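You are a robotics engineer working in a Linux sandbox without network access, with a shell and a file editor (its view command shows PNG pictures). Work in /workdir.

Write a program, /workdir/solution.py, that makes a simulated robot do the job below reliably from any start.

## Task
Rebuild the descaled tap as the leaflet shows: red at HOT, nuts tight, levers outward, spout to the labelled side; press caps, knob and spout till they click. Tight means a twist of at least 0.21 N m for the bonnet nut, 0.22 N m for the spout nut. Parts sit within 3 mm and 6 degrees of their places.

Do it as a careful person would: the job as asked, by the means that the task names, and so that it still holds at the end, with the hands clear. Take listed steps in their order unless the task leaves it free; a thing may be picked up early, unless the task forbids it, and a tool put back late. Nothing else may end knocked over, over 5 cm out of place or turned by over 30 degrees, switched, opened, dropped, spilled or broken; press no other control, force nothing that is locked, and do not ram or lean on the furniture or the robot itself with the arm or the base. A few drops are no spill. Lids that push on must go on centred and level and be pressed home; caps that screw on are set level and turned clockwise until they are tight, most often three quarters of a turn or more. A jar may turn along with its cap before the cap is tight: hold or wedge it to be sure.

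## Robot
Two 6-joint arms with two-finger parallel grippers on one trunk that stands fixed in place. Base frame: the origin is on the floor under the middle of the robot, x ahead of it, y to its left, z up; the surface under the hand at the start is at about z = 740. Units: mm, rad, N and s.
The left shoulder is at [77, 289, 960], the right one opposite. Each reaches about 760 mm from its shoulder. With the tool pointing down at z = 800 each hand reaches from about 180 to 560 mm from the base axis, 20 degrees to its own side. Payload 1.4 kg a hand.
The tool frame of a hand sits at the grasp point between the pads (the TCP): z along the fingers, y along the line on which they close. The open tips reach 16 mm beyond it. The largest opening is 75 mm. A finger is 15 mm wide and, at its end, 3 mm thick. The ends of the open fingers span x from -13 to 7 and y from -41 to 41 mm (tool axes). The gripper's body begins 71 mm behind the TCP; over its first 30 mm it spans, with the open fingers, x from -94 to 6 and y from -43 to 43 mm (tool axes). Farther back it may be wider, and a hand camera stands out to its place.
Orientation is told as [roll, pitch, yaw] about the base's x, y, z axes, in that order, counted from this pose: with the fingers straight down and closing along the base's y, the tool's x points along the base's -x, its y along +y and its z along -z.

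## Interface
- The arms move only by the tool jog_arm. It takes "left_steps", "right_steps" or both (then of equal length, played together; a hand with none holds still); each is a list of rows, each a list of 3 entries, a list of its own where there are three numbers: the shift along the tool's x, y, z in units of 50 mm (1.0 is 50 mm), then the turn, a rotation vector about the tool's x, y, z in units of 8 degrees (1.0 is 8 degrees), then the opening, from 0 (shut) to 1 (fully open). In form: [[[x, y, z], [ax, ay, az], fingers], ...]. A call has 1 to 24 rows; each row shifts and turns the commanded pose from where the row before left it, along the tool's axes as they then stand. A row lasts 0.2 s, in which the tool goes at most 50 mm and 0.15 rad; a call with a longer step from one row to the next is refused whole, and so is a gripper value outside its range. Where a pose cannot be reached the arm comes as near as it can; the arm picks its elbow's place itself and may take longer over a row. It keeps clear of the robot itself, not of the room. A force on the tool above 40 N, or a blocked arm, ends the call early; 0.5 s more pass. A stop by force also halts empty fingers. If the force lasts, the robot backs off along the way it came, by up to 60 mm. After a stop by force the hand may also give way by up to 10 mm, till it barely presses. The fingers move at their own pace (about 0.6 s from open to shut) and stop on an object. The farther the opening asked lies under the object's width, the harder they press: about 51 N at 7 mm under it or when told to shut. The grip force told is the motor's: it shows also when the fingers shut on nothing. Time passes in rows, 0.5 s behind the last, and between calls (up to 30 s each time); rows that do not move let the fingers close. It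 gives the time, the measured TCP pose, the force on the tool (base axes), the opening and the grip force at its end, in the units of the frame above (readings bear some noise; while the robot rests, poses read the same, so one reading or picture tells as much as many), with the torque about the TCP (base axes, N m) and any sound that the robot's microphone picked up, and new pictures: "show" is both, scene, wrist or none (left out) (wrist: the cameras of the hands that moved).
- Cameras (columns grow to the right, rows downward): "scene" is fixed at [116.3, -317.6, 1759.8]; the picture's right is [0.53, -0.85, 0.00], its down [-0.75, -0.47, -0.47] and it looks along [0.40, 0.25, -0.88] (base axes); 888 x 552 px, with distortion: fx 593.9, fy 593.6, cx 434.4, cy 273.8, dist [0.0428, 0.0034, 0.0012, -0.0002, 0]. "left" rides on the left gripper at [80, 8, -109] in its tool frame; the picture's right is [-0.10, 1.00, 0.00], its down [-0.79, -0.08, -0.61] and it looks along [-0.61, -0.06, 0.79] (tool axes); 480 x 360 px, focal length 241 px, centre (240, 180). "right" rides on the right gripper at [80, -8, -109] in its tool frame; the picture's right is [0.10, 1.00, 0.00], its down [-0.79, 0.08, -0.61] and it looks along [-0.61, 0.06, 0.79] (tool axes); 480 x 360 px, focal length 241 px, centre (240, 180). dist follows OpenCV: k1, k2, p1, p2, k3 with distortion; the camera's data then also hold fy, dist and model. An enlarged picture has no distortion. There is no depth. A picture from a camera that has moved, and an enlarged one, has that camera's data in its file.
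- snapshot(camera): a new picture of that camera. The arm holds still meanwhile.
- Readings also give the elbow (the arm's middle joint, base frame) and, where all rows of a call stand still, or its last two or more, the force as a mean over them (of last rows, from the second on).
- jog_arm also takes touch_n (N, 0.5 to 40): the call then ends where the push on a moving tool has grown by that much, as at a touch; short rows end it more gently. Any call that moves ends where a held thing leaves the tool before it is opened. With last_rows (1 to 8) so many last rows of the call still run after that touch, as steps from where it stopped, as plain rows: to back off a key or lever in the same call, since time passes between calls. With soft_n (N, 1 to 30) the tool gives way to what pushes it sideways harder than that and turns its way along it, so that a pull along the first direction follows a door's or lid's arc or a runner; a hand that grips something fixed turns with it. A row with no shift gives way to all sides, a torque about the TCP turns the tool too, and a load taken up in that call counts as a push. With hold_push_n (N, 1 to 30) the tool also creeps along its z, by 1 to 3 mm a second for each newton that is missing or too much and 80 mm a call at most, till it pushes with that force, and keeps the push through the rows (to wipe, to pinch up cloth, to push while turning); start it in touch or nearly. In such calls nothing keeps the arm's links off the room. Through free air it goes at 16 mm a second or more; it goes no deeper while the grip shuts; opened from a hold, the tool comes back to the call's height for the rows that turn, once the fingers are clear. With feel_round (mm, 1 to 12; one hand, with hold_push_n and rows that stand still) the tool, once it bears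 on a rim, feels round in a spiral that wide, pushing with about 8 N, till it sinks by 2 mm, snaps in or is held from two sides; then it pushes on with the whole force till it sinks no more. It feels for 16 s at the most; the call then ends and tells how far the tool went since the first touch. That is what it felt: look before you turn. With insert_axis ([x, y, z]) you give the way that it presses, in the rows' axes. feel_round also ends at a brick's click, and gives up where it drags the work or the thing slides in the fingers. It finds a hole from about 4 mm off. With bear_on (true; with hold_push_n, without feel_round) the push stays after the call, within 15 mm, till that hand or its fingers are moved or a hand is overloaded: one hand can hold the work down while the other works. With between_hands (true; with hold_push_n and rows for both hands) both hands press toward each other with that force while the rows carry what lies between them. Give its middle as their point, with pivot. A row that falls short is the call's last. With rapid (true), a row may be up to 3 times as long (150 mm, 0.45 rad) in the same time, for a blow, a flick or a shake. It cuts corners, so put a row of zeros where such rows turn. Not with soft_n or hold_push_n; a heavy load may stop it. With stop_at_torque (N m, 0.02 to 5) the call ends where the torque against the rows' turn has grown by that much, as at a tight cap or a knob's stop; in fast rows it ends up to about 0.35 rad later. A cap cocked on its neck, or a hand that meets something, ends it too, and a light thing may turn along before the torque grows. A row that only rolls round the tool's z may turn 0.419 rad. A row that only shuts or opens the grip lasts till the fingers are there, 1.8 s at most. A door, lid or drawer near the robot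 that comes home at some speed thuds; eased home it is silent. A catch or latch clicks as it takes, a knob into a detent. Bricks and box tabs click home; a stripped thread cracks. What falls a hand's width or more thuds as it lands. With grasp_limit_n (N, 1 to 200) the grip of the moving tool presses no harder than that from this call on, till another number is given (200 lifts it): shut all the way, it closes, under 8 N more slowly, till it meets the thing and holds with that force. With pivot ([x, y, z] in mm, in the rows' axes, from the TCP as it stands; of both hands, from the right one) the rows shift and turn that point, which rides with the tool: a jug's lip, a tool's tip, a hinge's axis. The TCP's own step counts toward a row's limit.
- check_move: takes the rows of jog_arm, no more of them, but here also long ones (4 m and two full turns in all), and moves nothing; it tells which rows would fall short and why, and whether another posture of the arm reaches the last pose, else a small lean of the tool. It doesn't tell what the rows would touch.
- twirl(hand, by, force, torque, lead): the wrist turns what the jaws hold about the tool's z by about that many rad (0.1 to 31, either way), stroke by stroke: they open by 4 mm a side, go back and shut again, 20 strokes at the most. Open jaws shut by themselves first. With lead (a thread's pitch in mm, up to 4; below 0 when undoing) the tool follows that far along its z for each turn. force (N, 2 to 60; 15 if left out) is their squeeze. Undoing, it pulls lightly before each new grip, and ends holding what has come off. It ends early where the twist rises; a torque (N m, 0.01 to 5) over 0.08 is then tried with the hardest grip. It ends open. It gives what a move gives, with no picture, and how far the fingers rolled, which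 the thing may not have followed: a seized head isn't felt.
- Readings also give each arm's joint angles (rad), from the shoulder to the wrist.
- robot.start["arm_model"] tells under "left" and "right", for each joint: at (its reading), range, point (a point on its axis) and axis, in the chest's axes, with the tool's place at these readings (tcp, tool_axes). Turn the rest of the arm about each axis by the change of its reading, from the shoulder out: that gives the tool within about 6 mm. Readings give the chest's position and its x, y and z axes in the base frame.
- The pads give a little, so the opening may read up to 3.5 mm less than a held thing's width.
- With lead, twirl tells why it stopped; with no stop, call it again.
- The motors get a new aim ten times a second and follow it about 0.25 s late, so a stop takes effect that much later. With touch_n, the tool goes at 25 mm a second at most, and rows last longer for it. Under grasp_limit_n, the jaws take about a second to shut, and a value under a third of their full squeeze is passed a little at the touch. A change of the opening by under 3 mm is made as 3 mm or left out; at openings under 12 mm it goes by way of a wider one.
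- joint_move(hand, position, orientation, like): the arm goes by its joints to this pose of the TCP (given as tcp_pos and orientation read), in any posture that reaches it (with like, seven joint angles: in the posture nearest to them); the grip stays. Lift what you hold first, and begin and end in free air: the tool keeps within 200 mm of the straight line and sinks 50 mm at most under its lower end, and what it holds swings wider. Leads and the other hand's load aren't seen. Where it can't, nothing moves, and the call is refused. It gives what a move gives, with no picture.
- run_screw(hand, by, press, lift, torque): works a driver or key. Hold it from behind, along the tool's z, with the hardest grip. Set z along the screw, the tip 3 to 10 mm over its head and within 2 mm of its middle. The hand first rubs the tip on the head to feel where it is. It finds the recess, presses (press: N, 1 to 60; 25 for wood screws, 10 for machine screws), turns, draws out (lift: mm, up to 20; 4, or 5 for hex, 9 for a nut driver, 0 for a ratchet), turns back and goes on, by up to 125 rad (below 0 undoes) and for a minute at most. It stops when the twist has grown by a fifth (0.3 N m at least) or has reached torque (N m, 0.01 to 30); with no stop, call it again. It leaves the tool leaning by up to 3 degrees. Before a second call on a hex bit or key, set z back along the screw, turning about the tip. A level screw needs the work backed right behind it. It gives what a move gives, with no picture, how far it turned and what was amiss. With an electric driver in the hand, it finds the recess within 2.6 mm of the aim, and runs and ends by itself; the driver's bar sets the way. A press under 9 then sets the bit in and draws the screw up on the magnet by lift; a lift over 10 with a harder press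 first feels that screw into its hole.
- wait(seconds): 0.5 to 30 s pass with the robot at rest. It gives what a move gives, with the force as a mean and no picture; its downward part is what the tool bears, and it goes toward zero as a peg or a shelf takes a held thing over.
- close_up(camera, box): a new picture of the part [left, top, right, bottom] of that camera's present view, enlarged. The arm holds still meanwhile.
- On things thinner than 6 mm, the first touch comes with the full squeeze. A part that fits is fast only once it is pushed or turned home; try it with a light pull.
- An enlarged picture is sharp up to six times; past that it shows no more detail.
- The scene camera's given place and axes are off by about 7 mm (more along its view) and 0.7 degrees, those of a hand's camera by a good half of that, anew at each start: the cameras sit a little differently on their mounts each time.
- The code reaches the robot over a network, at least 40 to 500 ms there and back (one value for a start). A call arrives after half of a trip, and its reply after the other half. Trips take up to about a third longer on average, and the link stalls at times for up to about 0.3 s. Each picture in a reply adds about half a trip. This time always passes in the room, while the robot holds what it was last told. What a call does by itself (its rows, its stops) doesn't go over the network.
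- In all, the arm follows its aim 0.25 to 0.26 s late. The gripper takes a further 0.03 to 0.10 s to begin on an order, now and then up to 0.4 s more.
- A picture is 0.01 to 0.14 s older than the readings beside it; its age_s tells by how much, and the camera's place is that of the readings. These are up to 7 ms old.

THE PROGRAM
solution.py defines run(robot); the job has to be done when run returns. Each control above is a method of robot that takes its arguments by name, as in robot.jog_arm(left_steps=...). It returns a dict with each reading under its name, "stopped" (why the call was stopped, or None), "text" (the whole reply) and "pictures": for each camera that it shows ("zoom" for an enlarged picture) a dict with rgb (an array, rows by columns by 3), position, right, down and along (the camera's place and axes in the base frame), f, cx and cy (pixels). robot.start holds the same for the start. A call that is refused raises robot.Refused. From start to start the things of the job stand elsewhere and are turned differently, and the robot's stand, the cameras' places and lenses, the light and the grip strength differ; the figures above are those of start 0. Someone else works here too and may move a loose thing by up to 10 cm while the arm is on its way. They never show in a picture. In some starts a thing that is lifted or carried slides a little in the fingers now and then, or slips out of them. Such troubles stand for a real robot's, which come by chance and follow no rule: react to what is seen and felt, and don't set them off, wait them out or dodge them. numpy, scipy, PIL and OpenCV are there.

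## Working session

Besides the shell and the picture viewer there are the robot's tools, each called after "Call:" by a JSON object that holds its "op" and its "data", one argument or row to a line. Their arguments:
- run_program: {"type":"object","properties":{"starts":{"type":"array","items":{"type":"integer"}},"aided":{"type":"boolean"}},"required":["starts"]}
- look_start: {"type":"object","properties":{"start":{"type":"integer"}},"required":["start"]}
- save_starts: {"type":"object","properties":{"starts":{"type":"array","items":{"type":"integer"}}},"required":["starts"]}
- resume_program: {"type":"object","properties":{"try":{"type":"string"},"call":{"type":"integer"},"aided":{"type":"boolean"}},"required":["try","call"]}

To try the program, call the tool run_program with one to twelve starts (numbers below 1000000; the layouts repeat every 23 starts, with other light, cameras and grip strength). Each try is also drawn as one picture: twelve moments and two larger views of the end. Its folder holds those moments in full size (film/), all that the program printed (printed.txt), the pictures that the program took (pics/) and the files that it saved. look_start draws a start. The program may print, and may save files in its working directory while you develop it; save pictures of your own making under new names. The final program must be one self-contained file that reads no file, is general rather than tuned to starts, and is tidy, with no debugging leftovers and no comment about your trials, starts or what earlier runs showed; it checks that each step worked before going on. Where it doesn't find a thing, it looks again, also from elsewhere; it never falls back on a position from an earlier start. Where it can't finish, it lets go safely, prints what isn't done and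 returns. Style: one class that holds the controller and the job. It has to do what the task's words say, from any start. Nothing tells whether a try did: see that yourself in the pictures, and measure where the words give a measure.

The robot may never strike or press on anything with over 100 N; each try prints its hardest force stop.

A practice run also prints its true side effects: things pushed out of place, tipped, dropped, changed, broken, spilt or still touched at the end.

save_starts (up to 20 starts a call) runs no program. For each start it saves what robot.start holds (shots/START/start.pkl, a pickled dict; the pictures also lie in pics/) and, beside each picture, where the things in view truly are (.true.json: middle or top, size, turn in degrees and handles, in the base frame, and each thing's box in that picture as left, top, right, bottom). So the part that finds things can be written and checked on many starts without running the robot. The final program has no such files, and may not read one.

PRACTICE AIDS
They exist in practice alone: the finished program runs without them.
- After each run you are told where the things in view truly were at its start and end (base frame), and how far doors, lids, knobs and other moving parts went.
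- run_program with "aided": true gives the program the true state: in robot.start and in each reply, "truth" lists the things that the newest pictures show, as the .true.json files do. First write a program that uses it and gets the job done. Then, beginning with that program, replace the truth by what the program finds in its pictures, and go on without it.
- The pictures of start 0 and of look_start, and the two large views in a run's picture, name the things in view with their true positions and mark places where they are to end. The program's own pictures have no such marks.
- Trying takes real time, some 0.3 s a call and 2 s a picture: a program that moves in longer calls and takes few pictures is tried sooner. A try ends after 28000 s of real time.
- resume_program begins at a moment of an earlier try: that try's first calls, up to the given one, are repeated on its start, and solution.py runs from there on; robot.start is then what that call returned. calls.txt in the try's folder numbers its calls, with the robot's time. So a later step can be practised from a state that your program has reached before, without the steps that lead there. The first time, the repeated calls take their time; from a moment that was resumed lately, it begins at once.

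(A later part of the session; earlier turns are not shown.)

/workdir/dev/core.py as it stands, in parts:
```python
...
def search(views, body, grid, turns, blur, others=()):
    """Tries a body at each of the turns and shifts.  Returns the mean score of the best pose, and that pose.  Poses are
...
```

Call:
{"op": "run_program", "data": {
  "starts": [0,1,3,4,8,9],
  "aided": true
}}

```text
start 0: the program ran to its end; ended at 4797 s after 1601 calls; force stops 0; side effects: none; picture: runs/051_start0/film.png
truly, at the start (base frame, mm): trim ring middle [369.0, -192.0, 744.0], turned -80.0 degrees; trim ring middle [371.0, -320.0, 744.0], turned -101.0 degrees; trim ring middle [384.0, -412.0, 744.0], turned -81.0 degrees; seat washer middle [444.0, 128.0, 745.0], turned -129.0 degrees; red cartridge middle [585.0, 220.0, 791.0], turned -90.0 degrees; valve bell middle [466.0, -293.0, 761.0], turned -101.0 degrees; tap lever middle [586.0, -317.0, 746.0], turned -84.0 degrees; seat washer middle [404.0, 152.0, 745.0], turned -96.0 degrees; blue cartridge middle [585.0, 275.0, 791.0], turned -90.0 degrees; valve bell middle [478.0, -440.0, 761.0], turned -72.0 degrees; tap lever middle [613.0, -439.0, 746.0], turned -103.0 degrees; spout seal middle [362.0, 84.0, 745.0], turned -57.0 degrees; lift rod middle [585.0, 165.0, 785.0], turned -90.0 degrees; bonnet nut middle [483.0, 173.0, 747.0], turned -93.0 degrees; red index cap middle [537.0, -397.0, 746.0], turned -108.0 degrees; bonnet nut middle [518.0, 233.0, 747.0], turned -111.0 degrees
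truly, at the end (base frame, mm): 
cap OK | seal OK | spout nut: no grip reaches it | spout nut OK | knob: it is not where it was | bonnet nut OK | ring: the fingers missed it | ring: it is not where it was | ring OK | rod: it cannot be seen in the hand | rod: a pose is out of reach | washer OK | cartridge OK | lever OK | bell OK | cartridge: no grip reaches it
calls 1601 sim t 4796.1 real 3912 cpu 1013

start 1: the program ran to its end; ended at 5342 s after 1805 calls; force stops 1, the hardest at 40 N; side effects: none; picture: runs/051_start1/film.png
truly, at the start (base frame, mm): trim ring middle [373.0, -230.0, 744.0], turned -107.0 degrees; trim ring middle [363.0, -357.0, 744.0], turned -91.0 degrees; trim ring middle [411.0, -479.0, 744.0], turned -71.0 degrees; seat washer middle [353.0, 28.0, 745.0], turned -93.0 degrees; red cartridge middle [585.0, 220.0, 791.0], turned -90.0 degrees; valve bell middle [587.0, -268.0, 761.0], turned -83.0 degrees; tap lever middle [673.0, -278.0, 746.0], turned -60.0 degrees; seat washer middle [402.0, 138.0, 745.0], turned -100.0 degrees; blue cartridge middle [585.0, 275.0, 791.0], turned -90.0 degrees; valve bell middle [464.0, -372.0, 761.0], turned -80.0 degrees; tap lever middle [622.0, -400.0, 746.0], turned -102.0 degrees; spout seal middle [397.0, 54.0, 745.0], turned -74.0 degrees; lift rod middle [585.0, 165.0, 785.0], turned -90.0 degrees; bonnet nut middle [476.0, 181.0, 747.0], turned -130.0 degrees; red index cap middle [537.0, -374.0, 746.0], turned -54.0 degrees; bonnet nut middle [461.0, 275.0, 747.0], turned -109.0 degrees
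truly, at the end (base frame, mm): trim ring middle [373.0, -230.0, 744.0], turned -107.0 degrees; trim ring middle [366.0, -134.0, 744.0], turned -90.0 degrees; trim ring middle [411.0, -479.0, 744.0], turned -71.0 degrees; seat washer middle [353.0, 35.0, 748.0], turned 175.0 degrees; red cartridge middle [402.0, 155.0, 749.0], turned 13.0 degrees; valve bell middle [587.0, -268.0, 761.0], turned -83.0 degrees; tap lever middle [673.0, -278.0, 746.0], turned -60.0 degrees; seat washer middle [355.0, -30.0, 745.0], turned -126.0 degrees; blue cartridge middle [520.0, -176.0, 834.0], turned -176.0 degrees; valve bell middle [377.0, -49.0, 763.0], turned -33.0 degrees; tap lever middle [420.0, 54.0, 746.0], turned -74.0 degrees; spout seal middle [374.0, 50.0, 745.0], turned -73.0 degrees; lift rod middle [664.0, 133.0, 743.0], turned -103.0 degrees; bonnet nut middle [411.0, -175.0, 747.0], turned -76.0 degrees; red index cap middle [411.0, -69.0, 746.0], turned 60.0 degrees; bonnet nut middle [461.0, 275.0, 747.0], turned -109.0 degrees
cartridge NOT FOUND | washer OK | ring OK | seal OK | bell: it is not where it was | knob OK | cartridge: the fingers missed it | cartridge OK | cap: it is not where it was | cap OK | lever OK | rod: it cannot be seen in the hand | bonnet nut OK | spout nut: no grip reaches it
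calls 1805 sim t 5341.6 real 4873 cpu 1543

start 3: the program ran to its end; ended at 7782 s after 2460 calls; force stops 0; side effects: tap bell cold on the floor; picture: runs/051_start3/film.png
truly, at the start (base frame, mm): trim ring middle [398.0, -146.0, 744.0], turned -117.0 degrees; trim ring middle [378.0, -332.0, 744.0], turned -69.0 degrees; trim ring middle [364.0, -454.0, 744.0], turned -86.0 degrees; seat washer middle [378.0, 158.0, 745.0], turned -77.0 degrees; red cartridge middle [585.0, 220.0, 791.0], turned -90.0 degrees; valve bell middle [458.0, -272.0, 761.0], turned -86.0 degrees; tap lever middle [630.0, -273.0, 746.0], turned -88.0 degrees; seat washer middle [404.0, 97.0, 745.0], turned -121.0 degrees; blue cartridge middle [585.0, 275.0, 791.0], turned -90.0 degrees; valve bell middle [463.0, -377.0, 761.0], turned -128.0 degrees; tap lever middle [688.0, -367.0, 746.0], turned -109.0 degrees; spout seal middle [360.0, -12.0, 745.0], turned -68.0 degrees; lift rod middle [585.0, 165.0, 785.0], turned -90.0 degrees; bonnet nut middle [465.0, 180.0, 747.0], turned -93.0 degrees; red index cap middle [402.0, -262.0, 746.0], turned -74.0 degrees; bonnet nut middle [385.0, 242.0, 747.0], turned -121.0 degrees
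truly, at the end (base frame, mm): trim ring middle [362.0, -166.0, 744.0], turned -115.0 degrees; trim ring middle [378.0, -332.0, 744.0], turned -69.0 degrees; trim ring middle [364.0, -454.0, 744.0], turned -86.0 degrees; seat washer middle [384.0, -71.0, 745.0], turned -82.0 degrees; red cartridge middle [492.0, 265.0, 749.0], turned -63.0 degrees; valve bell middle [395.0, -285.0, 764.0], turned -99.0 degrees; tap lever middle [385.0, 11.0, 746.0], turned -174.0 degrees; seat washer middle [404.0, 97.0, 745.0], turned -121.0 degrees; blue cartridge middle [520.0, -176.0, 834.0], turned -132.0 degrees; valve bell middle [145.0, -381.0, 24.0], turned -99.0 degrees; tap lever middle [688.0, -367.0, 746.0], turned -109.0 degrees; spout seal middle [365.0, -27.0, 745.0], turned -73.0 degrees; lift rod middle [645.0, 154.0, 762.0], turned -92.0 degrees; bonnet nut middle [410.0, 63.0, 747.0], turned -92.0 degrees; red index cap middle [326.0, -88.0, 746.0], turned -70.0 degrees; bonnet nut middle [323.0, 63.0, 756.0], turned -36.0 degrees
washer OK | ring OK | lever OK | knob OK | rod: it cannot be seen in the hand | cap OK | seal OK | cartridge before drop: it is not where it was | cartridge OK | bell OK | cartridge: the fingers missed it | spout nut OK | bonnet nut OK | cap: the fingers missed it | bonnet nut OK | bell: no grip reaches it | bell: it cannot be found | bell: no grip reaches it
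calls 2460 sim t 7781.3 real 6821 cpu 2273

start 4: the program ran to its end; ended at 5199 s after 1846 calls; force stops 0; side effects: tap nut cold on the floor; picture: runs/051_start4/film.png
truly, at the start (base frame, mm): trim ring middle [406.0, -224.0, 744.0], turned -99.0 degrees; trim ring middle [378.0, -322.0, 744.0], turned -89.0 degrees; trim ring middle [421.0, -468.0, 744.0], turned -68.0 degrees; seat washer middle [407.0, 106.0, 745.0], turned -110.0 degrees; red cartridge middle [585.0, 220.0, 791.0], turned -90.0 degrees; valve bell middle [456.0, -318.0, 761.0], turned -94.0 degrees; tap lever middle [654.0, -234.0, 746.0], turned -107.0 degrees; seat washer middle [395.0, 159.0, 745.0], turned -57.0 degrees; blue cartridge middle [585.0, 275.0, 791.0], turned -90.0 degrees; valve bell middle [466.0, -394.0, 761.0], turned -99.0 degrees; tap lever middle [647.0, -447.0, 746.0], turned -127.0 degrees; spout seal middle [421.0, 46.0, 745.0], turned -59.0 degrees; lift rod middle [585.0, 165.0, 785.0], turned -90.0 degrees; bonnet nut middle [490.0, 169.0, 747.0], turned -106.0 degrees; red index cap middle [553.0, -404.0, 746.0], turned -92.0 degrees; bonnet nut middle [437.0, 271.0, 747.0], turned -120.0 degrees
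truly, at the end (base frame, mm): 
spout nut OK | cap: it is not where it was | cap OK | lever: it is not where it was | lever OK | cartridge: the fingers missed it | cartridge OK | washer OK | seal OK | cartridge: the fingers missed it | rod: it cannot be seen in the hand | bell OK | ring OK | knob before drop: it is not where it was | knob OK | bonnet nut: it cannot be found | bonnet nut OK | lever OK | cap OK | bonnet nut: it cannot be found | bonnet nut NOT FOUND
calls 1844 sim t 5198.8 real 4349 cpu 1118

start 8: the program ran to its end; ended at 5577 s after 1735 calls; force stops 0; side effects: none; picture: runs/051_start8/film.png
truly, at the start (base frame, mm): trim ring middle [389.0, -277.0, 744.0], turned -92.0 degrees; trim ring middle [382.0, -348.0, 744.0], turned -96.0 degrees; trim ring middle [376.0, -450.0, 744.0], turned -76.0 degrees; seat washer middle [371.0, 58.0, 745.0], turned -115.0 degrees; red cartridge middle [585.0, 220.0, 791.0], turned -90.0 degrees; valve bell middle [407.0, -190.0, 761.0], turned -75.0 degrees; tap lever middle [589.0, -262.0, 746.0], turned -114.0 degrees; seat washer middle [460.0, 237.0, 745.0], turned -61.0 degrees; blue cartridge middle [585.0, 275.0, 791.0], turned -90.0 degrees; valve bell middle [463.0, -330.0, 761.0], turned -109.0 degrees; tap lever middle [646.0, -420.0, 746.0], turned -71.0 degrees; spout seal middle [416.0, 43.0, 745.0], turned -76.0 degrees; lift rod middle [585.0, 165.0, 785.0], turned -90.0 degrees; bonnet nut middle [490.0, 179.0, 747.0], turned -113.0 degrees; red index cap middle [529.0, -398.0, 746.0], turned -73.0 degrees; bonnet nut middle [383.0, 250.0, 747.0], turned -112.0 degrees
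truly, at the end (base frame, mm): trim ring middle [389.0, -277.0, 744.0], turned -92.0 degrees; trim ring middle [382.0, -348.0, 744.0], turned -96.0 degrees; trim ring middle [415.0, -9.0, 744.0], turned -75.0 degrees; seat washer middle [371.0, 58.0, 745.0], turned -115.0 degrees; red cartridge middle [585.0, 220.0, 791.0], turned -90.0 degrees; valve bell middle [407.0, -190.0, 761.0], turned -75.0 degrees; tap lever middle [589.0, -262.0, 746.0], turned -114.0 degrees; seat washer middle [460.0, 237.0, 745.0], turned -61.0 degrees; blue cartridge middle [554.0, 325.0, 749.0], turned 68.0 degrees; valve bell middle [402.0, 83.0, 761.0], turned -109.0 degrees; tap lever middle [390.0, -130.0, 746.0], turned -38.0 degrees; spout seal middle [416.0, 43.0, 745.0], turned -76.0 degrees; lift rod middle [585.0, 165.0, 785.0], turned -90.0 degrees; bonnet nut middle [490.0, 179.0, 747.0], turned -113.0 degrees; red index cap middle [369.0, 8.0, 746.0], turned -7.0 degrees; bonnet nut middle [415.0, -69.0, 747.0], turned -151.0 degrees
knob OK | lever OK | bonnet nut OK | cap: the fingers missed it | cap OK | ring OK | cartridge: the fingers missed it | bell OK | spout nut: no grip reaches it
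calls 1735 sim t 5576.8 real 5317 cpu 1866

start 9: the program ran to its end; ended at 7041 s after 2345 calls; force stops 0; side effects: none; picture: runs/051_start9/film.png
truly, at the start (base frame, mm): trim ring middle [394.0, -260.0, 744.0], turned -94.0 degrees; trim ring middle [432.0, -346.0, 744.0], turned -78.0 degrees; trim ring middle [374.0, -425.0, 744.0], turned -106.0 degrees; seat washer middle [463.0, 193.0, 745.0], turned -121.0 degrees; red cartridge middle [585.0, 220.0, 791.0], turned -90.0 degrees; valve bell middle [387.0, -184.0, 761.0], turned -84.0 degrees; tap lever middle [597.0, -286.0, 746.0], turned -114.0 degrees; seat washer middle [378.0, 146.0, 745.0], turned -109.0 degrees; blue cartridge middle [585.0, 275.0, 791.0], turned -90.0 degrees; valve bell middle [483.0, -421.0, 761.0], turned -88.0 degrees; tap lever middle [631.0, -457.0, 746.0], turned -128.0 degrees; spout seal middle [429.0, -3.0, 745.0], turned -87.0 degrees; lift rod middle [585.0, 165.0, 785.0], turned -90.0 degrees; bonnet nut middle [443.0, 64.0, 747.0], turned -84.0 degrees; red index cap middle [620.0, -381.0, 746.0], turned -52.0 degrees; bonnet nut middle [415.0, 280.0, 747.0], turned -92.0 degrees
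truly, at the end (base frame, mm): trim ring middle [394.0, -260.0, 744.0], turned -94.0 degrees; trim ring middle [428.0, -345.0, 744.0], turned -77.0 degrees; trim ring middle [374.0, -425.0, 744.0], turned -106.0 degrees; seat washer middle [463.0, 193.0, 745.0], turned -121.0 degrees; red cartridge middle [521.0, -25.0, 834.0], turned 65.0 degrees; valve bell middle [387.0, -184.0, 761.0], turned -84.0 degrees; tap lever middle [602.0, -291.0, 750.0], turned -97.0 degrees; seat washer middle [368.0, 64.0, 745.0], turned -103.0 degrees; blue cartridge middle [520.0, -176.0, 834.0], turned 131.0 degrees; valve bell middle [483.0, -421.0, 761.0], turned -88.0 degrees; tap lever middle [631.0, -457.0, 746.0], turned -128.0 degrees; spout seal middle [399.0, -18.0, 745.0], turned -94.0 degrees; lift rod middle [469.0, 42.0, 757.0], turned -44.0 degrees; bonnet nut middle [481.0, 52.0, 747.0], turned 159.0 degrees; red index cap middle [368.0, -73.0, 746.0], turned 68.0 degrees; bonnet nut middle [415.0, 281.0, 747.0], turned -92.0 degrees
cartridge OK | bonnet nut: no grip reaches it | washer OK | rod: it cannot be seen in the hand | rod: a pose is out of reach | lever: it is not where it was | cap OK | seal OK | cartridge: the fingers missed it | cartridge OK | knob: no grip reaches it
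calls 2345 sim t 7040.7 real 5309 cpu 1287
```

```bash
cd /workdir; cat > dev/ds.py <<'E'
import sys,re
for run in sys.argv[1:]:
    print('---',run)
    for l in open(run+'/trace.txt'):
        l=re.sub(r'\s+',' ',l.rstrip()).replace('.0,',',').replace('.0]',']')
        if l.startswith('=== drop'): print('\n'+l[14:],end=' ')
        elif 'dropped from' in l: print('from',re.sub(r'\.\d*','',l[14:]),end=' ')
        elif 'TRUTH' in l and 'dropped' in l: print(l[l.index('['):].replace("'",''),end=' ')
        elif l.startswith(' found'): print('\n     F',l[7:],end=' ')
        elif l.startswith('##'): w=l[3:]; print('{%s%s}'%(re.search(r'\(.*\)',w).group(0).replace("'",'').replace(', 0)',')'),'+'*('relay' in w)),end='')
        elif l[0] not in ' =#': print('!!',l[:50],end=' ')
E
python3 dev/ds.py runs/051_start{0,1,3} | awk '/^--- /{s=1;print} /call/{s=0} !s' | cut -c1-330
```

```text
--- runs/051_start0
cap call 102 t 337.6 {(right, 26)}from [ 536 -348 172] [(red index cap, [533, -360, 746], -109, 0), (blue index cap, [516, -349, 746], -105, 0)] 
     F cap red [ 535.3 -363.3 745.8] 0 0 1.71 {(right, 26)}!! cap OK 
seal call 144 t 426.3 {(right, 14)}from [387 49 157] [(spout seal, [379, 63, 745], -53, 0)] 
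     F seal [378.4 61.1 744.3] 0 0 1.79 {(right, 14)}!! seal OK 
spout nut call 192 t 540.6 {(right, 20)}from [ 487 -500 102] [] 
     F spout nut [ 439.4 -371.9 755.5] 90 -73 1.36 
     F spout nut [ 435.9 -369.8 757.9] 90 -76 1.37 
     F spout nut [ 428. -306.2 756.4] 90 -74 1.44 
     F spout nut [ 428.1 -303.4 756.4] 90 -75 1.44 
     F spout nut [ 425.6 -299.4 757. ] 90 -75 1.38 
     F spout nut [ 422.6 -292.3 757.1] 90 -73 1.44 
     F spout nut [ 422.3 -286.6 754. ] 90 102 1.33 !! spout nut: no grip reaches it 
     F spout nut [ 394.1 -281.6 756.8] 90 -73 1.45 {(right, 56)+}{(right, 20)}!! spout nut OK 
knob call 739 t 2665.4 {(right, 26)}from [ 476 -324 147] [(valve bell, [467, -293, 761], -101, 0)] 
     F knob [ 473.3 -339.7 747.3] 0 0 1.49 {(right, 26)}!! knob: it is not where it was 
     F knob [ 472.6 -339.2 747.9] 0 0 1.57 {(right, 26)}!! knob: it is not where it was 
     F knob [ 473.5 -339.5 747.7] 0 0 1.51 {(right, 26)}!! knob: it is not where it was 
bonnet nut call 793 t 2785.0 {(left, 38)+}{(right, 26)}from [420 1 117] [(bonnet nut, [406, 10, 747], -44, 0)] 
     F bonnet nut [406.4 8.1 744.9] 0 15 1.81 {(right, 26)}!! bonnet nut OK 
ring call 863 t 2966.3 {(left, 32)}from [ 386 -169 147] [(trim ring, [365, -150, 744], 134, 180)] 
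     F ring [ 364.3 -152.6 744.3] 0 0 1.43 {(left, 32)}!! ring: the fingers missed it {(right, 20)}!! ring: it is not where it was 
     F ring [ 365.5 -179.3 743.8] 0 0 1.48 {(left, 32)}!! ring OK 
rod call 1025 t 3389.4 {(left, 50)}from [594 120 253] [] !! rod: it cannot be seen in the hand !! rod: a pose is out of reach !! rod: a pose is out of reach 
washer call 1084 t 3504.1 {(right, 26)}from [404 136 101] [] 
     F washer [404.7 146.6 744.3] 0 0 1.80 {(right, 26)}!! washer OK 
cartridge call 1136 t 3634.1 {(left, 50)}from [575 268 162] [] 
     F cartridge blue [666.1 358.7 749.2] 102 -175 1.51 {(left, 314)+}{(right, 68)}!! cartridge OK 
lever call 1249 t 3870.1 {(right, 20, 5)}from [ 579 -287 82] [] 
     F lever [ 546.4 -287.7 745. ] 0 -89 1.58 {(right, 14, 5)}!! lever OK 
bell call 1293 t 3966.9 {(right, 26)}from [ 467 -286 104] [] 
     F bell [ 471.5 -295.5 762. ] 0 0 1.54 {(right, 26)}!! bell OK 
cartridge call 1338 t 4092.6 {(left, 32)}from [569 179 238] [] 
     F cartridge red [509.6 209. 750. ] 102 -10 1.53 
     F cartridge red [512.1 204.6 749.8] 102 -18 1.54 
     F cartridge red [509.4 196.1 749.8] 102 -32 1.58 
     F cartridge red [508.1 196.6 749.2] 102 -45 1.57 
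     F cartridge red [501.8 197.4 749.3] 102 -53 1.60 
     F cartridge red [498. 198.4 749.3] 102 -54 1.62 
     F cartridge red [493.8 199.7 748.7] 102 -54 1.65 !! cartridge: no grip reaches it 
     F cartridge red [488. 203.1 748.6] 102 -68 1.62 
     F cartridge red [483. 206.8 748.5] 102 -68 1.59 
     F cartridge red [485.7 211.3 748.9] 102 -70 1.55 
     F cartridge red [479.9 214.6 747.9] 102 -68 1.62 
     F cartridge red [481.4 216.6 748.5] 102 -70 1.62 
     F cartridge red [480.2 217.8 748.9] 102 -71 1.62 !! cartridge: no grip reaches it 
     F cartridge red [477.4 221.8 747.9] 102 -73 1.64 
     F cartridge red [473. 222.3 748.4] 102 -79 1.59 
     F cartridge red [477.1 227.6 748.8] 102 -82 1.55 
     F cartridge red [470.5 231.1 748.5] 102 -78 1.60 
     F cartridge red [466. 230.6 748.5] 102 -80 1.59 
     F cartridge red [454.4 232.3 748.4] 102 -93 1.48 !! cartridge: no grip reaches it --- runs/051_start1

     F cartridge blue [589.2 289.4 792.6] 0 0 1.71 
     F cartridge red [590.2 234.6 791.8] 0 0 1.68 
     F rod [592. 179.4 784.3] 0 -1 1.49 
     F cap red [ 547.9 -366.3 745.4] 0 0 1.83 
     F washer [405.5 147.4 745. ] 0 0 1.81 
     F bonnet nut [463.4 285.4 747.3] 0 11 1.80 
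     F bonnet nut [479.8 190.2 745.8] 0 -10 1.79 
     F seal [401.4 63.3 744.1] 0 0 1.76 
     F cap blue [ 531.5 -324.5 745.5] 0 0 1.68 
     F lever [ 642.2 -365.7 748.4] 0 -102 1.67 
     F ring [ 371.8 -351.3 741.4] 0 0 1.66 
     F ring [ 420.1 -472.5 742.5] 0 0 1.64 
     F knob [ 563.1 -446.4 747.7] 0 0 1.62 
     F ring [ 382.2 -224.1 740.7] 0 0 1.62 
     F washer [359.8 36.1 745.6] 0 0 1.62 
     F lever [ 672.6 -245.8 748.3] 0 -60 1.60 
     F spout nut [ 493. -449. 759.9] 0 0 1.52 
     F bell [ 596.2 -260.1 759.8] 0 0 1.50 
     F bell [ 472.1 -365.3 758.9] 0 0 1.37 
cartridge call 101 t 300.3 {(left, 32)}from [574 179 239 ] [(red cartridge, [405, 135, 749], -102, 102), (lift rod, [585, 165, 785], -90, 0)] !! cartridge NOT FOUND 
washer call 300 t 1034.6 {(right, 20)}from [363 32 101 ] [(seat washer, [353, 29, 745], -93, 0), (red cartridge, [405, 135, 749], -102, 102), (spout seal, [397, 54, 745], -74, 0)] 
     F washer [399.4 127.9 744.8] 0 0 1.60 {(right, 38)}!! washer OK 
ring call 353 t 1144.8 {(right, 20)}from [ 386 -321 160] [(trim ring, [368, -335, 744], -90, 0), (red cartridge, [437, 161, 749], 143, 102)] 
     F ring [ 378.2 -328.7 743.6] 0 0 1.68 {(right, 20)}!! ring OK 
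seal call 392 t 1215.6 {(right, 14)}from [412 47 90] [(red cartridge, [437, 161, 749], 143, 102), (spout seal, [398, 51, 745], -73, 0)] 
     F seal [405.1 59.6 744.5] 0 0 1.76 {(right, 14)}!! seal OK 
bell call 447 t 1322.7 {(right, 26)}from [ 480 -313 181] [] 
     F bell [ 430.4 -295. 761.8] 180 -180 1.63 {(right, 146)+}{(left, 326)+}!! bell: it is not where it was 
     F bell [424. -51.5 763.4] 90 -66 1.29 {(left, 116)+}!! bell: it is not where it was 
     F bell [425. -53.5 762.7] 90 -65 1.32 {(left, 116)+}{(right, 326)+}!! bell: it is not where it was 
knob call 692 t 2165.6 {(right, 26)}from [ 560 -440 168] [(red cartridge, [437, 161, 749], 143, 102), (valve bell, [402, -61, 764], -13, 108)] 
     F knob [ 560.8 -446.3 747.4] 0 0 1.68 {(right, 26)}!! knob OK 
cartridge call 733 t 2234.8 {(left, 50)}from [576 265 206] [(red cartridge, [437, 161, 749], 143, 102), (blue cartridge, [589, 350, 749], -42, 102), (valve bell, [402, -61, 764], -13, 108)] 
     F cartridge blue [593.5 365.1 748.4] 102 -105 1.50 {(left, 284)+}{(right, 68)}!! cartridge: the fingers missed it {(left, 314)+}{(right, 68)}!! cartridge OK 
cap call 907 t 2565.8 {(right, 26)}from [ 542 -358 147] [(seat washer, [353, 35, 748], 175, 90), (red cartridge, [437, 161, 749], 143, 102), (valve bell, [402, -61, 764], -13, 108), (red index cap, [571, -367, 749], -83, 90)] 
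     F cap red [ 584.6 -360. 745.5] 180 -180 1.56 {(right, 236)+}{(right, 56)+}!! cap: it is not where it was 
     F cap red [ 391.2 -159.2 746.1] 0 0 1.88 {(left, 32)}!! cap OK 
lever call 994 t 2768.0 {(right, 32, 5)}from [ 629 -354 135] [(seat washer, [353, 35, 748], 175, 90), (red cartridge, [437, 161, 749], 143, 102), (valve bell, [377, -49, 763], -33, 90), (tap lever, [586, -391, 746], -72, 180)] 
     F lever [ 589.7 -358.4 745.3] 0 -71 1.55 {(right, 20, 5)}!! lever OK 
rod call 1050 t 2873.6 {(left, 50)}from [584 152 213] [(seat washer, [353, 35, 748], 175, 90), (red cartridge, [437, 161, 749], 143, 102), (valve bell, [377, -49, 763], -33, 90), (tap lever, [420, 54, 746], -74, 180), (lift rod, [664, 133, 743], -103, 90)] !! rod: it cannot be seen in the hand !! rod: it cannot be seen in the ha
bonnet nut call 1094 t 2943.3 {(right, 44)}from [473 188 145] [(seat washer, [353, 35, 748], 175, 90), (red cartridge, [402, 155, 749], 13, 102), (valve bell, [377, -49, 763], -33, 90), (tap lever, [420, 54, 746], -74, 180), (lift rod, [664, 133, 743], -103, 90), (bonnet nut, [461, 172, 747], -93, 0)] 
     F bonnet nut [466.3 181.9 746.5] 0 26 1.74 {(left, 32)+}{(right, 26)}!! bonnet nut OK 
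spout nut call 1172 t 3104.4 {(right, 14)}from [ 492 -434 131] [(seat washer, [353, 35, 748], 175, 90), (red cartridge, [402, 155, 749], 13, 102), (valve bell, [377, -49, 763], -33, 90), (tap lever, [420, 54, 746], -74, 180), (lift rod, [664, 133, 743], -103, 90)] 
     F spout nut [ 462.4 -418.1 756.2] 90 147 1.48 
     F spout nut [ 463.7 -423. 757.7] 90 148 1.46 
     F spout nut [ 466.8 -424.4 757.5] 90 149 1.45 
     F spout nut [ 472.4 -427.7 757.5] 90 149 1.47 
     F spout nut [ 473.6 -437.4 758. ] 90 149 1.48 
     F spout nut [ 477.4 -440.8 757.7] 90 149 1.45 
     F spout nut [ 480.2 -445.3 757.3] 90 150 1.45 !! spout nut: no grip reaches it 
     F spout nut [ 484.6 -448.7 757.6] 90 150 1.44 
     F spout nut [ 489.5 -450.7 757.3] 90 150 1.45 
     F spout nut [ 495.5 -451.3 758. ] 90 150 1.51 
     F spout nut [ 499.9 -458.2 757.3] 90 149 1.45 
     F spout nut [ 504.6 -460. 757.7] 90 150 1.49 
     F spout nut [ 511.4 -463.2 757.7] 90 151 1.46 !! spout nut: no grip reaches it 
     F spout nut [ 517.2 -466.9 757.6] 90 151 1.49 
     F spout nut [ 522.2 -469.3 757.7] 90 151 1.47 
     F spout nut [ 525.2 -471.2 757.8] 90 151 1.46 
     F spout nut [ 525.1 -471.8 758.2] 90 151 1.42 
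     F spout nut [ 529.1 -473.6 758.3] 90 151 1.39 
     F spout nut [ 533.5 -475.9 757.5] 90 151 1.37 !! spout nut: no grip reaches it --- runs/051_start3

     F cartridge blue [598. 275.9 796. ] 0 0 1.72 
     F cartridge red [597.4 220.9 795.2] 0 0 1.67 
     F rod [595.4 166.4 787.2] 0 -1 1.33 
     F cap red [ 407.9 -269. 744.4] 0 0 1.83 
     F seal [372.9 -15.5 744.7] 0 0 1.80 
     F washer [389.4 151.8 745.8] 0 0 1.79 
     F washer [414.8 90. 745.2] 0 0 1.78 
     F bonnet nut [397.2 236.3 749.6] 0 -2 1.78 
     F bonnet nut [475.9 177.1 747.3] 0 26 1.73 
     F cap blue [ 547.3 -292.7 745.1] 0 0 1.71 
     F lever [ 641.5 -255.6 746.7] 0 -89 1.70 
     F ring [ 383.9 -338.4 741.6] 0 0 1.63 
     F lever [ 707.5 -352.6 748.1] 0 -110 1.62 
     F ring [ 408.7 -154. 741.7] 0 0 1.61 
     F knob [ 626.3 -427.4 749. ] 0 0 1.61 
     F ring [ 367.7 -460.7 743.9] 0 0 1.57 
     F bell [ 465.4 -280. 762.1] 0 0 1.57 
     F spout nut [ 525.2 -523.1 760.8] 0 0 1.47 
     F bell [ 467.7 -384.7 759.8] 0 0 1.26 
washer call 102 t 305.9 {(right, 26)}from [390 149 100] [(seat washer, [390, 112, 745], -73, 0)] 
     F washer [401.6 110.2 745.1] 0 0 1.77 {(left, 26)}!! washer OK 
ring call 156 t 414.3 {(left, 32)}from [ 428 -125 123 ] [(trim ring, [406, -131, 744], -117, 0)] 
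     F ring [ 417.6 -136.3 743.6] 0 0 1.59 {(left, 32)}!! ring OK 
lever call 207 t 516.8 {(right, 32, 5)}from [ 616 -246 148] [(tap lever, [615, -252, 746], -176, 180)] 
     F lever [ 651.5 -258.3 747.4] 0 -176 1.54 {(right, 32, 7)}!! lever OK 
knob call 255 t 609.1 {(right, 26)}from [ 616 -411 122] [(tap lever, [385, 13, 746], -175, 180)] 
     F knob [ 630.2 -423. 749. ] 180 -180 1.46 {(right, 236)+}{(left, 98)+}{(right, 326)+}{(right, 26)}!! knob OK 
rod call 360 t 843.1 {(left, 44)}from [594 154 210] [(tap lever, [385, 13, 746], -175, 180), (lift rod, [645, 154, 762], -92, 116)] !! rod: it cannot be seen in the hand !! rod: it cannot be seen in the hand !! rod: it cannot be seen in the hand 
cap call 405 t 911.6 {(right, 26)}from [ 429 -226 165] [(tap lever, [385, 13, 746], -175, 180), (red index cap, [453, -233, 749], -92, 90)] 
     F cap red [ 465.7 -239.7 745.2] 180 180 1.56 
     F cap red [ 451.5 -242.8 745.7] 180 -180 1.78 {(right, 146)+}{(left, 116)+}{(right, 326)+}{(right, 26)}!! cap OK 
seal call 540 t 1228.8 {(right, 32)}from [391 -33 112] [(seat washer, [384, -71, 745], -82, 0), (tap lever, [385, 13, 746], -175, 180), (spout seal, [368, -19, 745], -68, 0)] 
     F seal [380.9 -24.9 744.7] 0 0 1.78 {(right, 14)}!! seal OK 
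cartridge call 595 t 1346.1 {(left, 50)}!! cartridge before drop: it is not where it was 
     F cartridge blue [599.1 269.2 792.2] 0 0 1.72 {(left, 50)}!! cartridge OK 
bell call 691 t 1491.6 {(right, 26)}from [ 481 -339 156] [(tap lever, [385, 13, 746], -175, 180), (valve bell, [468, -345, 761], -128, 0)] 
     F bell [ 477.3 -354.7 760.2] 0 0 1.44 {(right, 26)}!! bell OK 
cartridge call 799 t 1829.8 {(left, 26)}from [587 196 174 ] [(red cartridge, [492, 265, 749], -62, 102), (tap lever, [385, 13, 746], -175, 180), (lift rod, [645, 154, 762], -92, 116)] 
     F cartridge red [504.9 259.8 750.3] 102 33 1.59 {(left, 158)+}!! cartridge: the fingers missed it {(left, 158)+}!! cartridge: the fingers missed it {(left, 158)+}!! cartridge: the fingers missed it 
spout nut call 879 t 1975.4 {(right, 14)}from [ 521 -524 170] [(red cartridge, [492, 265, 749], -63, 102), (tap lever, [385, 13, 746], -175, 180)] 
     F spout nut [ 430.4 -510.2 759.2] 180 -180 1.49 {(right, 236)+}{(right, 326)+}{(right, 14)}!! spout nut OK 
bonnet nut call 978 t 2174.1 {(right, 44)}from [395 229 79] [(red cartridge, [492, 265, 749], -63, 102), (tap lever, [385, 13, 746], -175, 180), (bonnet nut, [372, 248, 747], -128, 0)] 
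     F bonnet nut [385. 243.8 746.5] 0 -8 1.78 {(right, 44)}!! bonnet nut OK 
cap call 1028 t 2279.0 {(right, 14)}from [ 543 -288 166] [(red cartridge, [492, 265, 749], -63, 102), (tap lever, [385, 13, 746], -175, 180), (blue index cap, [530, -283, 749], -84, 90)] 
     F cap blue [ 540.8 -290.7 745.4] 180 -180 1.50 {(right, 146)+}!! cap: the fingers missed it {(right, 146)+}!! cap: the fingers missed it {(right, 146)+}!! cap: the fingers missed it 
bonnet nut call 1116 t 2427.0 {(right, 32)}from [420 47 136] [(red cartridge, [492, 265, 749], -63, 102), (tap lever, [385, 11, 746], -174, 180), (bonnet nut, [359, 31, 756], 129, 90), (blue index cap, [540, -281, 749], -91, 90)] 
     F bonnet nut [370.7 26.7 757.5] 90 38 1.65 
     F bonnet nut [358.8 36.5 756.5] 90 -138 1.57 
     F bonnet nut [349.2 48.5 755.2] 90 -132 1.53 
     F bonnet nut [478.7 177.3 746.6] 180 -154 1.57 
     F bonnet nut [410.3 197.3 745.8] 0 27 1.74 {(right, 32)}!! bonnet nut OK 
bell call 1230 t 2715.3 {(right, 14)}from [425 -54 112] [(red cartridge, [492, 265, 749], -63, 102), (tap lever, [385, 11, 746], -174, 180), (valve bell, [437, -167, 764], 136, 90), (bonnet nut, [323, 63, 756], -36, 90), (blue index cap, [540, -281, 749], -91, 90)] 
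     F bell [ 447.2 -172.8 762.8] 90 46 1.45 
     F bell [ 438. -166.1 763.4] 90 47 1.50 
     F bell [ 424.6 -154.9 763.3] 90 47 1.45 
     F bell [ 413. -145.3 761.5] 90 47 1.47 
     F bell [ 400.2 -135.6 761.3] 90 48 1.43 
     F bell [ 386.5 -123.7 762.2] 90 51 1.45 
     F bell [ 371.4 -114.5 762.6] 90 57 1.38 !! bell: no grip reaches it 
     F bell [ 358.8 -108.9 762.9] 90 58 1.46 
     F bell [ 344.5 -140.4 757.7] 90 64 1.29 
     F bell [ 288.5 -522.8 763.5] 90 -166 1.31 
     F bell [ 189.7 -551.9 763.6] 90 179 1.22 !! bell: it cannot be found 
     F bell [ 466. -280.2 761.3] 90 6 1.24 
     F bell [ 426.6 -272.1 764.2] 90 -178 1.46 
     F bell [643.9 82.7 763.1] 90 79 1.35 !! bell: no grip reaches it 
```

```bash
cd /workdir; for s in 4 8 9; do python3 dev/ds.py runs/051_start$s | awk '/^--- /{s=1;print} /call/{s=0} !s' | cut -c1-330; echo; done
```

```text
--- runs/051_start4
spout nut call 102 t 320.0 {(right, 14)}from [ 520 -469 103] [] 
     F spout nut [ 524.4 -503. 756.5] 90 -146 1.32 {(right, 326)+}{(right, 14)}!! spout nut OK 
cap call 226 t 699.2 {(right, 26)}from [ 546 -358 172] [(red index cap, [551, -367, 746], -93, 0)] 
     F cap red [ 548.6 -373.9 745.5] 180 -180 1.82 {(right, 236)+}!! cap: it is not where it was 
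     F cap red [ 549.3 -372.5 745.4] 180 -180 1.86 {(right, 236)+}!! cap: it is not where it was 
     F cap red [ 551. -372.3 745.8] 0 0 1.85 {(right, 26)}!! cap OK 
lever call 300 t 863.9 {(right, 32, 5)}from [ 651 -217 89] [(tap lever, [641, -244, 746], -99, 0)] 
     F lever [ 649.7 -224.7 748.3] 0 -102 1.43 {(right, 32, 5)}!! lever: it is not where it was 
     F lever [ 649.6 -227.5 747.1] 0 -99 1.68 {(right, 32, 5)}!! lever OK 
cartridge call 426 t 1179.8 {(left, 26)}from [561 183 190] [(red cartridge, [514, 212, 749], -107, 102), (lift rod, [585, 165, 785], -90, 0)] 
     F cartridge red [504.7 209.1 750.2] 102 166 1.45 {(left, 266)+}!! cartridge: the fingers missed it {(left, 284)+}{(right, 68)}!! cartridge OK 
washer call 586 t 1471.2 {(right, 20)}from [426 66 169] [(seat washer, [428, 19, 745], 18, 180), (spout seal, [421, 46, 745], -59, 0)] 
     F washer [421.4 14.6 744.6] 0 0 1.66 {(left, 26)}!! washer OK 
seal call 634 t 1572.9 {(right, 14)}from [414 35 166] [] 
     F seal [413.9 38.8 744.4] 0 0 1.76 {(right, 14)}!! seal OK 
cartridge call 694 t 1705.6 {(left, 50)}from [556 226 231] [] 
     F cartridge blue [449.6 246.3 749.6] 102 4 1.56 {(left, 110)+}{(right, 128)+}!! cartridge: the fingers missed it {(right, 110)+}{(left, 248)+}!! cartridge: the fingers missed it {(left, 248)+}!! cartridge: the fingers missed it 
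rod call 822 t 1983.5 {(left, 44)}from [576 156 244] [] !! rod: it cannot be seen in the hand !! rod: it cannot be seen in the hand !! rod: it cannot be seen in the hand 
bell call 866 t 2054.7 {(right, 26)}from [ 454 -322 166] [] 
     F bell [ 454.4 -325.8 761.2] 0 0 1.45 {(right, 26)}!! bell OK 
ring call 919 t 2169.6 {(right, 20)}from [ 380 -320 102] [] 
     F ring [ 375.2 -327.2 743.6] 0 0 1.62 {(right, 20)}!! ring OK 
knob call 964 t 2256.6 {(right, 38)}!! knob before drop: it is not where it was 
     F knob [ 679. -389.4 748.2] 0 0 1.64 {(right, 38)}!! knob OK 
bonnet nut call 1007 t 2341.8 
     F bonnet nut [343.6 275.5 746.1] 0 -9 1.75 {(right, 44)}from [351 263 118] [] 
     F bonnet nut [311.8 233.4 746.5] 180 163 1.60 !! bonnet nut: it cannot be found 
     F bonnet nut [482.4 165.1 745.2] 180 -166 1.64 
     F bonnet nut [417.2 183.3 744.7] 0 15 1.80 {(right, 32)}!! bonnet nut OK 
lever call 1302 t 3367.0 {(right, 14, 10)+}{(right, 26)}from [ 422 -156 109] [] 
     F lever [ 413.4 -161.2 744.8] 0 70 1.67 {(right, 26)}!! lever OK 
cap call 1363 t 3494.4 {(right, 14)}from [ 525 -325 115] [] 
     F cap blue [ 519.2 -327. 745.9] 0 0 1.70 {(right, 14)}!! cap OK 
bonnet nut call 1404 t 3569.9 {(right, 14)}from [ 398 -121 158] [] 
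     F bonnet nut [ 437.7 -169.5 748.2] 180 161 1.74 !! bonnet nut: it cannot be found !! bonnet nut NOT FOUND 

--- runs/051_start8
knob call 100 t 289.0 {(right, 26)}from [ 549 -407 166] [(red index cap, [529, -398, 746], -73, 0)] 
     F knob [ 552.5 -421.3 747.3] 0 0 1.56 {(right, 26)}!! knob OK 
lever call 155 t 384.4 {(right, 32, 4)}from [ 632 -390 110] [(tap lever, [653, -428, 746], -91, 0)] 
     F lever [ 660.8 -403.1 747.7] 0 -90 1.67 
     F lever [ 590.6 -390.8 746.1] 0 -38 1.52 {(right, 26, 4)}!! lever OK 
bonnet nut call 214 t 495.9 {(right, 44)}from [370 234 116] [] 
     F bonnet nut [377. 256.3 744.1] 180 -168 1.76 {(left, 236)+}{(left, 56)+}{(right, 26)}!! bonnet nut OK 
cap call 307 t 701.6 {(right, 26)}from [ 522 -386 111] [(red index cap, [530, -400, 746], -163, 180)] 
     F cap red [ 536.9 -403.1 746.3] 180 -180 1.91 {(right, 146)+}{(left, 326)+}!! cap: the fingers missed it {(left, 326)+}{(right, 26)}!! cap OK 
ring call 414 t 925.0 {(right, 20)}from [ 385 -432 120] [(trim ring, [376, -437, 744], -76, 0)] 
     F ring [ 382.8 -443. 744.4] 0 0 1.62 {(right, 20)}!! ring OK 
cartridge call 453 t 992.3 {(left, 50)}from [559 262 211 ] [(blue cartridge, [554, 325, 749], 67, 102)] 
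     F cartridge blue [538.6 327.2 749.7] 102 -66 1.53 {(left, 248)+}!! cartridge: the fingers missed it {(left, 248)+}!! cartridge: the fingers missed it {(left, 224)+}!! cartridge: the fingers missed it 
bell call 526 t 1117.9 {(right, 26)}from [ 470 -303 174] [(blue cartridge, [554, 325, 749], 68, 102), (valve bell, [465, -310, 761], -109, 0)] 
     F bell [ 468.1 -315.6 763. ] 0 0 1.55 {(right, 26)}!! bell OK 
spout nut call 580 t 1228.6 {(right, 20)}from [ 470 -441 124] [(blue cartridge, [554, 325, 749], 68, 102)] 
     F spout nut [ 718.7 -285.5 755.4] 90 -100 1.29 
     F spout nut [ 715.6 -282.5 756.4] 90 -100 1.31 
     F spout nut [ 714.3 -282.4 757.5] 90 -100 1.36 
     F spout nut [ 715.1 -282.6 757.9] 90 -100 1.38 
     F spout nut [ 715.6 -282.8 756.5] 90 -100 1.36 
     F spout nut [ 714.3 -282.9 756.8] 90 -100 1.35 
     F spout nut [ 716.8 -282.9 755.7] 90 -100 1.37 !! spout nut: no grip reaches it 
     F spout nut [ 715.1 -283.4 757.2] 90 -100 1.38 
     F spout nut [ 713.5 -282.1 757.4] 90 -100 1.37 
     F spout nut [ 715. -282. 757.4] 90 -100 1.39 
     F spout nut [ 714.4 -282.6 756.7] 90 -100 1.37 
     F spout nut [ 715.9 -282.6 756.2] 90 -100 1.39 
     F spout nut [ 713. -282.4 758.7] 90 -100 1.39 !! spout nut: no grip reaches it 
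     F spout nut [ 718.8 -282.8 754.9] 90 -99 1.31 
     F spout nut [ 714.7 -283. 756.5] 90 -100 1.37 
     F spout nut [ 716.6 -283. 756.1] 90 -100 1.39 
     F spout nut [ 713.6 -282.3 757.8] 90 -100 1.40 
     F spout nut [ 713.9 -283.8 757.5] 90 -100 1.41 
     F spout nut [ 719.5 -283.8 755.9] 90 -99 1.27 !! spout nut: no grip reaches it 

--- runs/051_start9
cartridge call 101 t 324.0 {(left, 32)}from [562 164 227] [(red cartridge, [510, 224, 749], 11, 102), (lift rod, [585, 165, 785], -90, 0)] 
     F cartridge red [502.4 216. 749.8] 102 -79 1.62 {(left, 110)+}{(left, 68)}!! cartridge OK 
bonnet nut call 220 t 555.5 {(right, 38)}from [459 25 142 ] [] 
     F bonnet nut [471.4 42.9 748.2] 180 158 1.71 !! bonnet nut: no grip reaches it !! bonnet nut: no grip reaches it !! bonnet nut: no grip reaches it 
washer call 257 t 670.7 {(right, 26)}from [382 120 168] [] 
     F washer [376.8 128.8 744.6] 0 0 1.83 {(right, 26)}!! washer OK 
rod call 311 t 810.1 {(left, 50)}from [574 134 186] [(lift rod, [471, 41, 757], -52, 90), (bonnet nut, [481, 52, 747], 159, 180)] !! rod: it cannot be seen in the hand !! rod: it cannot be seen in the hand !! rod: a pose is out of reach 
lever call 370 t 915.0 {(right, 26, 5)}from [ 594 -272 88] [(tap lever, [602, -291, 750], -97, 90), (lift rod, [471, 41, 757], -52, 90), (bonnet nut, [481, 52, 747], 159, 180)] 
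     F lever [ 603.5 -278.7 742.5] 0 -104 1.23 {(right, 26, 5)}!! lever: it is not where it was 
     F lever [ 604.3 -278.6 741.5] 0 -104 1.26 {(right, 26, 5)}!! lever: it is not where it was 
     F lever [ 600.5 -278.8 747.6] 0 -105 1.20 {(right, 26, 5)}!! lever: it is not where it was 
cap call 884 t 2397.9 {(right, 26)}from [ 597 -369 161] [(tap lever, [602, -291, 750], -97, 90), (lift rod, [471, 41, 757], -52, 90), (bonnet nut, [481, 52, 747], 159, 180), (red index cap, [589, -366, 749], -94, 90)] 
     F cap red [ 578.7 -377.7 747.9] 90 177 1.71 {(right, 326)+}{(right, 26)}!! cap OK 
seal call 957 t 2553.5 {(right, 20)}from [417 -15 100] [(tap lever, [602, -291, 750], -97, 90), (spout seal, [428, -5, 745], -88, 0), (lift rod, [469, 42, 757], -44, 89), (bonnet nut, [481, 52, 747], 159, 180)] 
     F seal [418.7 -13.4 744.5] 0 0 1.79 {(right, 20)}!! seal OK 
cartridge call 1007 t 2663.8 {(left, 50)}from [561 243 191] [(tap lever, [602, -291, 750], -97, 90), (blue cartridge, [454, 266, 749], -93, 102), (lift rod, [469, 42, 757], -44, 89), (bonnet nut, [481, 52, 747], 159, 180)] 
     F cartridge blue [445.2 257.5 747.8] 102 176 1.38 {(left, 266)+}!! cartridge: the fingers missed it {(left, 284)+}{(right, 68)}!! cartridge OK 
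knob call 1182 t 3139.4 {(right, 26)}from [ 481 -309 103] [(tap lever, [602, -291, 750], -97, 90), (lift rod, [469, 42, 757], -44, 89), (bonnet nut, [481, 52, 747], 159, 180)] 
     F knob [ 592.7 -139.7 748. ] 90 114 1.42 
     F knob [ 594.7 -143.1 748.2] 90 113 1.32 
     F knob [ 593.3 -144.1 747.9] 90 113 1.49 
     F knob [ 593. -143.4 748.1] 90 113 1.36 
     F knob [ 592.6 -144. 748. ] 90 113 1.46 
     F knob [ 592.6 -144.2 747.8] 90 114 1.42 !! knob: no grip reaches it 
     F knob [ 416.1 -350.9 748.2] 180 180 1.27 
     F knob [ 595.4 -140.9 748.1] 90 114 1.37 
     F knob [ 593.9 -145. 748.2] 90 111 1.45 
     F knob [ 595.6 -143.6 748.1] 90 112 1.42 
     F knob [ 595.2 -143.7 748. ] 90 113 1.36 
     F knob [ 596.3 -143.2 748.3] 90 113 1.27 
     F knob [ 595.3 -143.7 748.1] 90 112 1.39 !! knob: no grip reaches it 
     F knob [ 719.4 -267.3 747.6] 90 35 1.26 
     F knob [ 765.3 -127.9 748.4] 90 -174 1.24 !! knob: no grip reaches it 
```

```bash
cd /workdir; grep -h -i "slid\|slip\|left the\|leaves" runs/051_start*/trace.txt | sort | uniq -c | head; grep -h -B3 "the fingers missed" runs/051_start*/trace.txt | grep -v take | sed 's/  */ /g' | paste - - - - | cut -c1-150; for s in 0 1 3 8 9; do grep -A1 "no grip reaches" runs/051_start$s/trace.txt | grep -v '^--' | paste - - | cut -c1-70 | sed "s/^/$s /"; done
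```

```text
      1    [146] jog_arm stopped in row 2 (left hand): the held thing left the tool; the commanded pose is now the measured one []
      1    [343] jog_arm stopped in row 3 (right hand): the held thing left the tool; the commanded pose is now the measured one []
      1    [366] jog_arm stopped in row 1 (left hand): the held thing left the tool; the commanded pose is now the measured one []
 settled [ 0.35 0.2 0.48 1.68 -1.28 -0.13]	 width 0.0 0.0	ring: the fingers missed it	--
 settled [ 4.43 -0.36 7.06 -1.04 -3.05 -0.62]	 width 0.0 34.2	cartridge: the fingers missed it	--
 settled [ 0.44 -0.25 0.69 -1.84 0.81 0.05]	 width 21.8 37.2	cartridge: the fingers missed it	--
 settled [ 0.15 0.22 0.41 -0.62 0.05 -0.11]	 width 21.8 32.7	cartridge: the fingers missed it	--
 settled [-0.43 0.55 -0.09 -0.31 0.27 0.62]	 width 21.8 33.3	cartridge: the fingers missed it	--
 settled [ 1.94 -1.07 3.37 -2.39 0.44 0.63]	 width 11.2 25.8	cap: the fingers missed it	--
 settled [-2.12 -1.47 3.77 0.5 0.97 -1.02]	 width 11.6 27.7	cap: the fingers missed it	--
 settled [ 0.32 -1. 3.77 1.2 -0.1 -0.72]	 width 11.4 28.0	cap: the fingers missed it	--
 settled [ 7.77 -0.92 4.79 0.38 -0.95 -0.48]	 width 21.5 36.9	cartridge: the fingers missed it	--
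 settled [ 0.87 -0.89 0.04 0.21 0.52 -0.15]	 width 21.1 36.5	cartridge: the fingers missed it	--
 settled [-0.33 0.72 0.43 0.51 -0.22 -0.14]	 width 21.5 36.0	cartridge: the fingers missed it	--
 settled [ 0.45 -0.3 -0.7 0.18 -0.09 -0.17]	 width 21.5 37.2	cartridge: the fingers missed it	--
 settled [ 0.5 -0.7 0.28 0.47 -1.01 -1.1 ]	 [366] jog_arm stopped in row 1 (left hand): the held thing left the tool; the commanded pose is now the me
--	 settled [ 0.35 0.01 -0.15 -0.38 0.32 0.06]	 width 21.4 37.3	cartridge: the fingers missed it
--	 settled [-0.07 0.17 0.26 1.66 0.93 0.48]	 width 21.4 36.9	cartridge: the fingers missed it
--	 settled [ 0.32 0.2 0.67 1.28 0.4 -0.27]	 width 21.6 33.3	cartridge: the fingers missed it
--	 settled [ 0.7 -0.57 0.07 0.03 0.15 -0.35]	 width 21.6 32.6	cartridge: the fingers missed it
0 spout nut: no grip reaches it	== checkpoint f679 call 679 t 2482.7
0 cartridge: no grip reaches it	== checkpoint f1449 call 1449 t 4380.7
0 cartridge: no grip reaches it	== checkpoint f1525 call 1525 t 4585.3
0 cartridge: no grip reaches it	== checkpoint f1601 call 1601 t 4796.1
1 spout nut: no grip reaches it	== checkpoint f1377 call 1377 t 3829.5
1 spout nut: no grip reaches it	== checkpoint f1591 call 1591 t 4590.7
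1 spout nut: no grip reaches it	== checkpoint f1805 call 1805 t 5341.6
3 bell: no grip reaches it	== checkpoint f1674 call 1674 t 4483.9
3 bell: no grip reaches it	== checkpoint f2460 call 2460 t 7781.3
8 spout nut: no grip reaches it	== checkpoint f1016 call 1016 t 2803.2
8 spout nut: no grip reaches it	== checkpoint f1375 call 1375 t 4189.1
8 spout nut: no grip reaches it	== checkpoint f1735 call 1735 t 5576.8
9 bonnet nut: no grip reaches it	== checkpoint f249 call 249 t 624.4
9 bonnet nut: no grip reaches it	== checkpoint f253 call 253 t 651.5
9 bonnet nut: no grip reaches it	== checkpoint f257 call 257 t 670.7
9 knob: no grip reaches it	== checkpoint f1668 call 1668 t 4778.4
9 knob: no grip reaches it	== checkpoint f2148 call 2148 t 6363.1
9 knob: no grip reaches it	== checkpoint f2345 call 2345 t 7040.7
```

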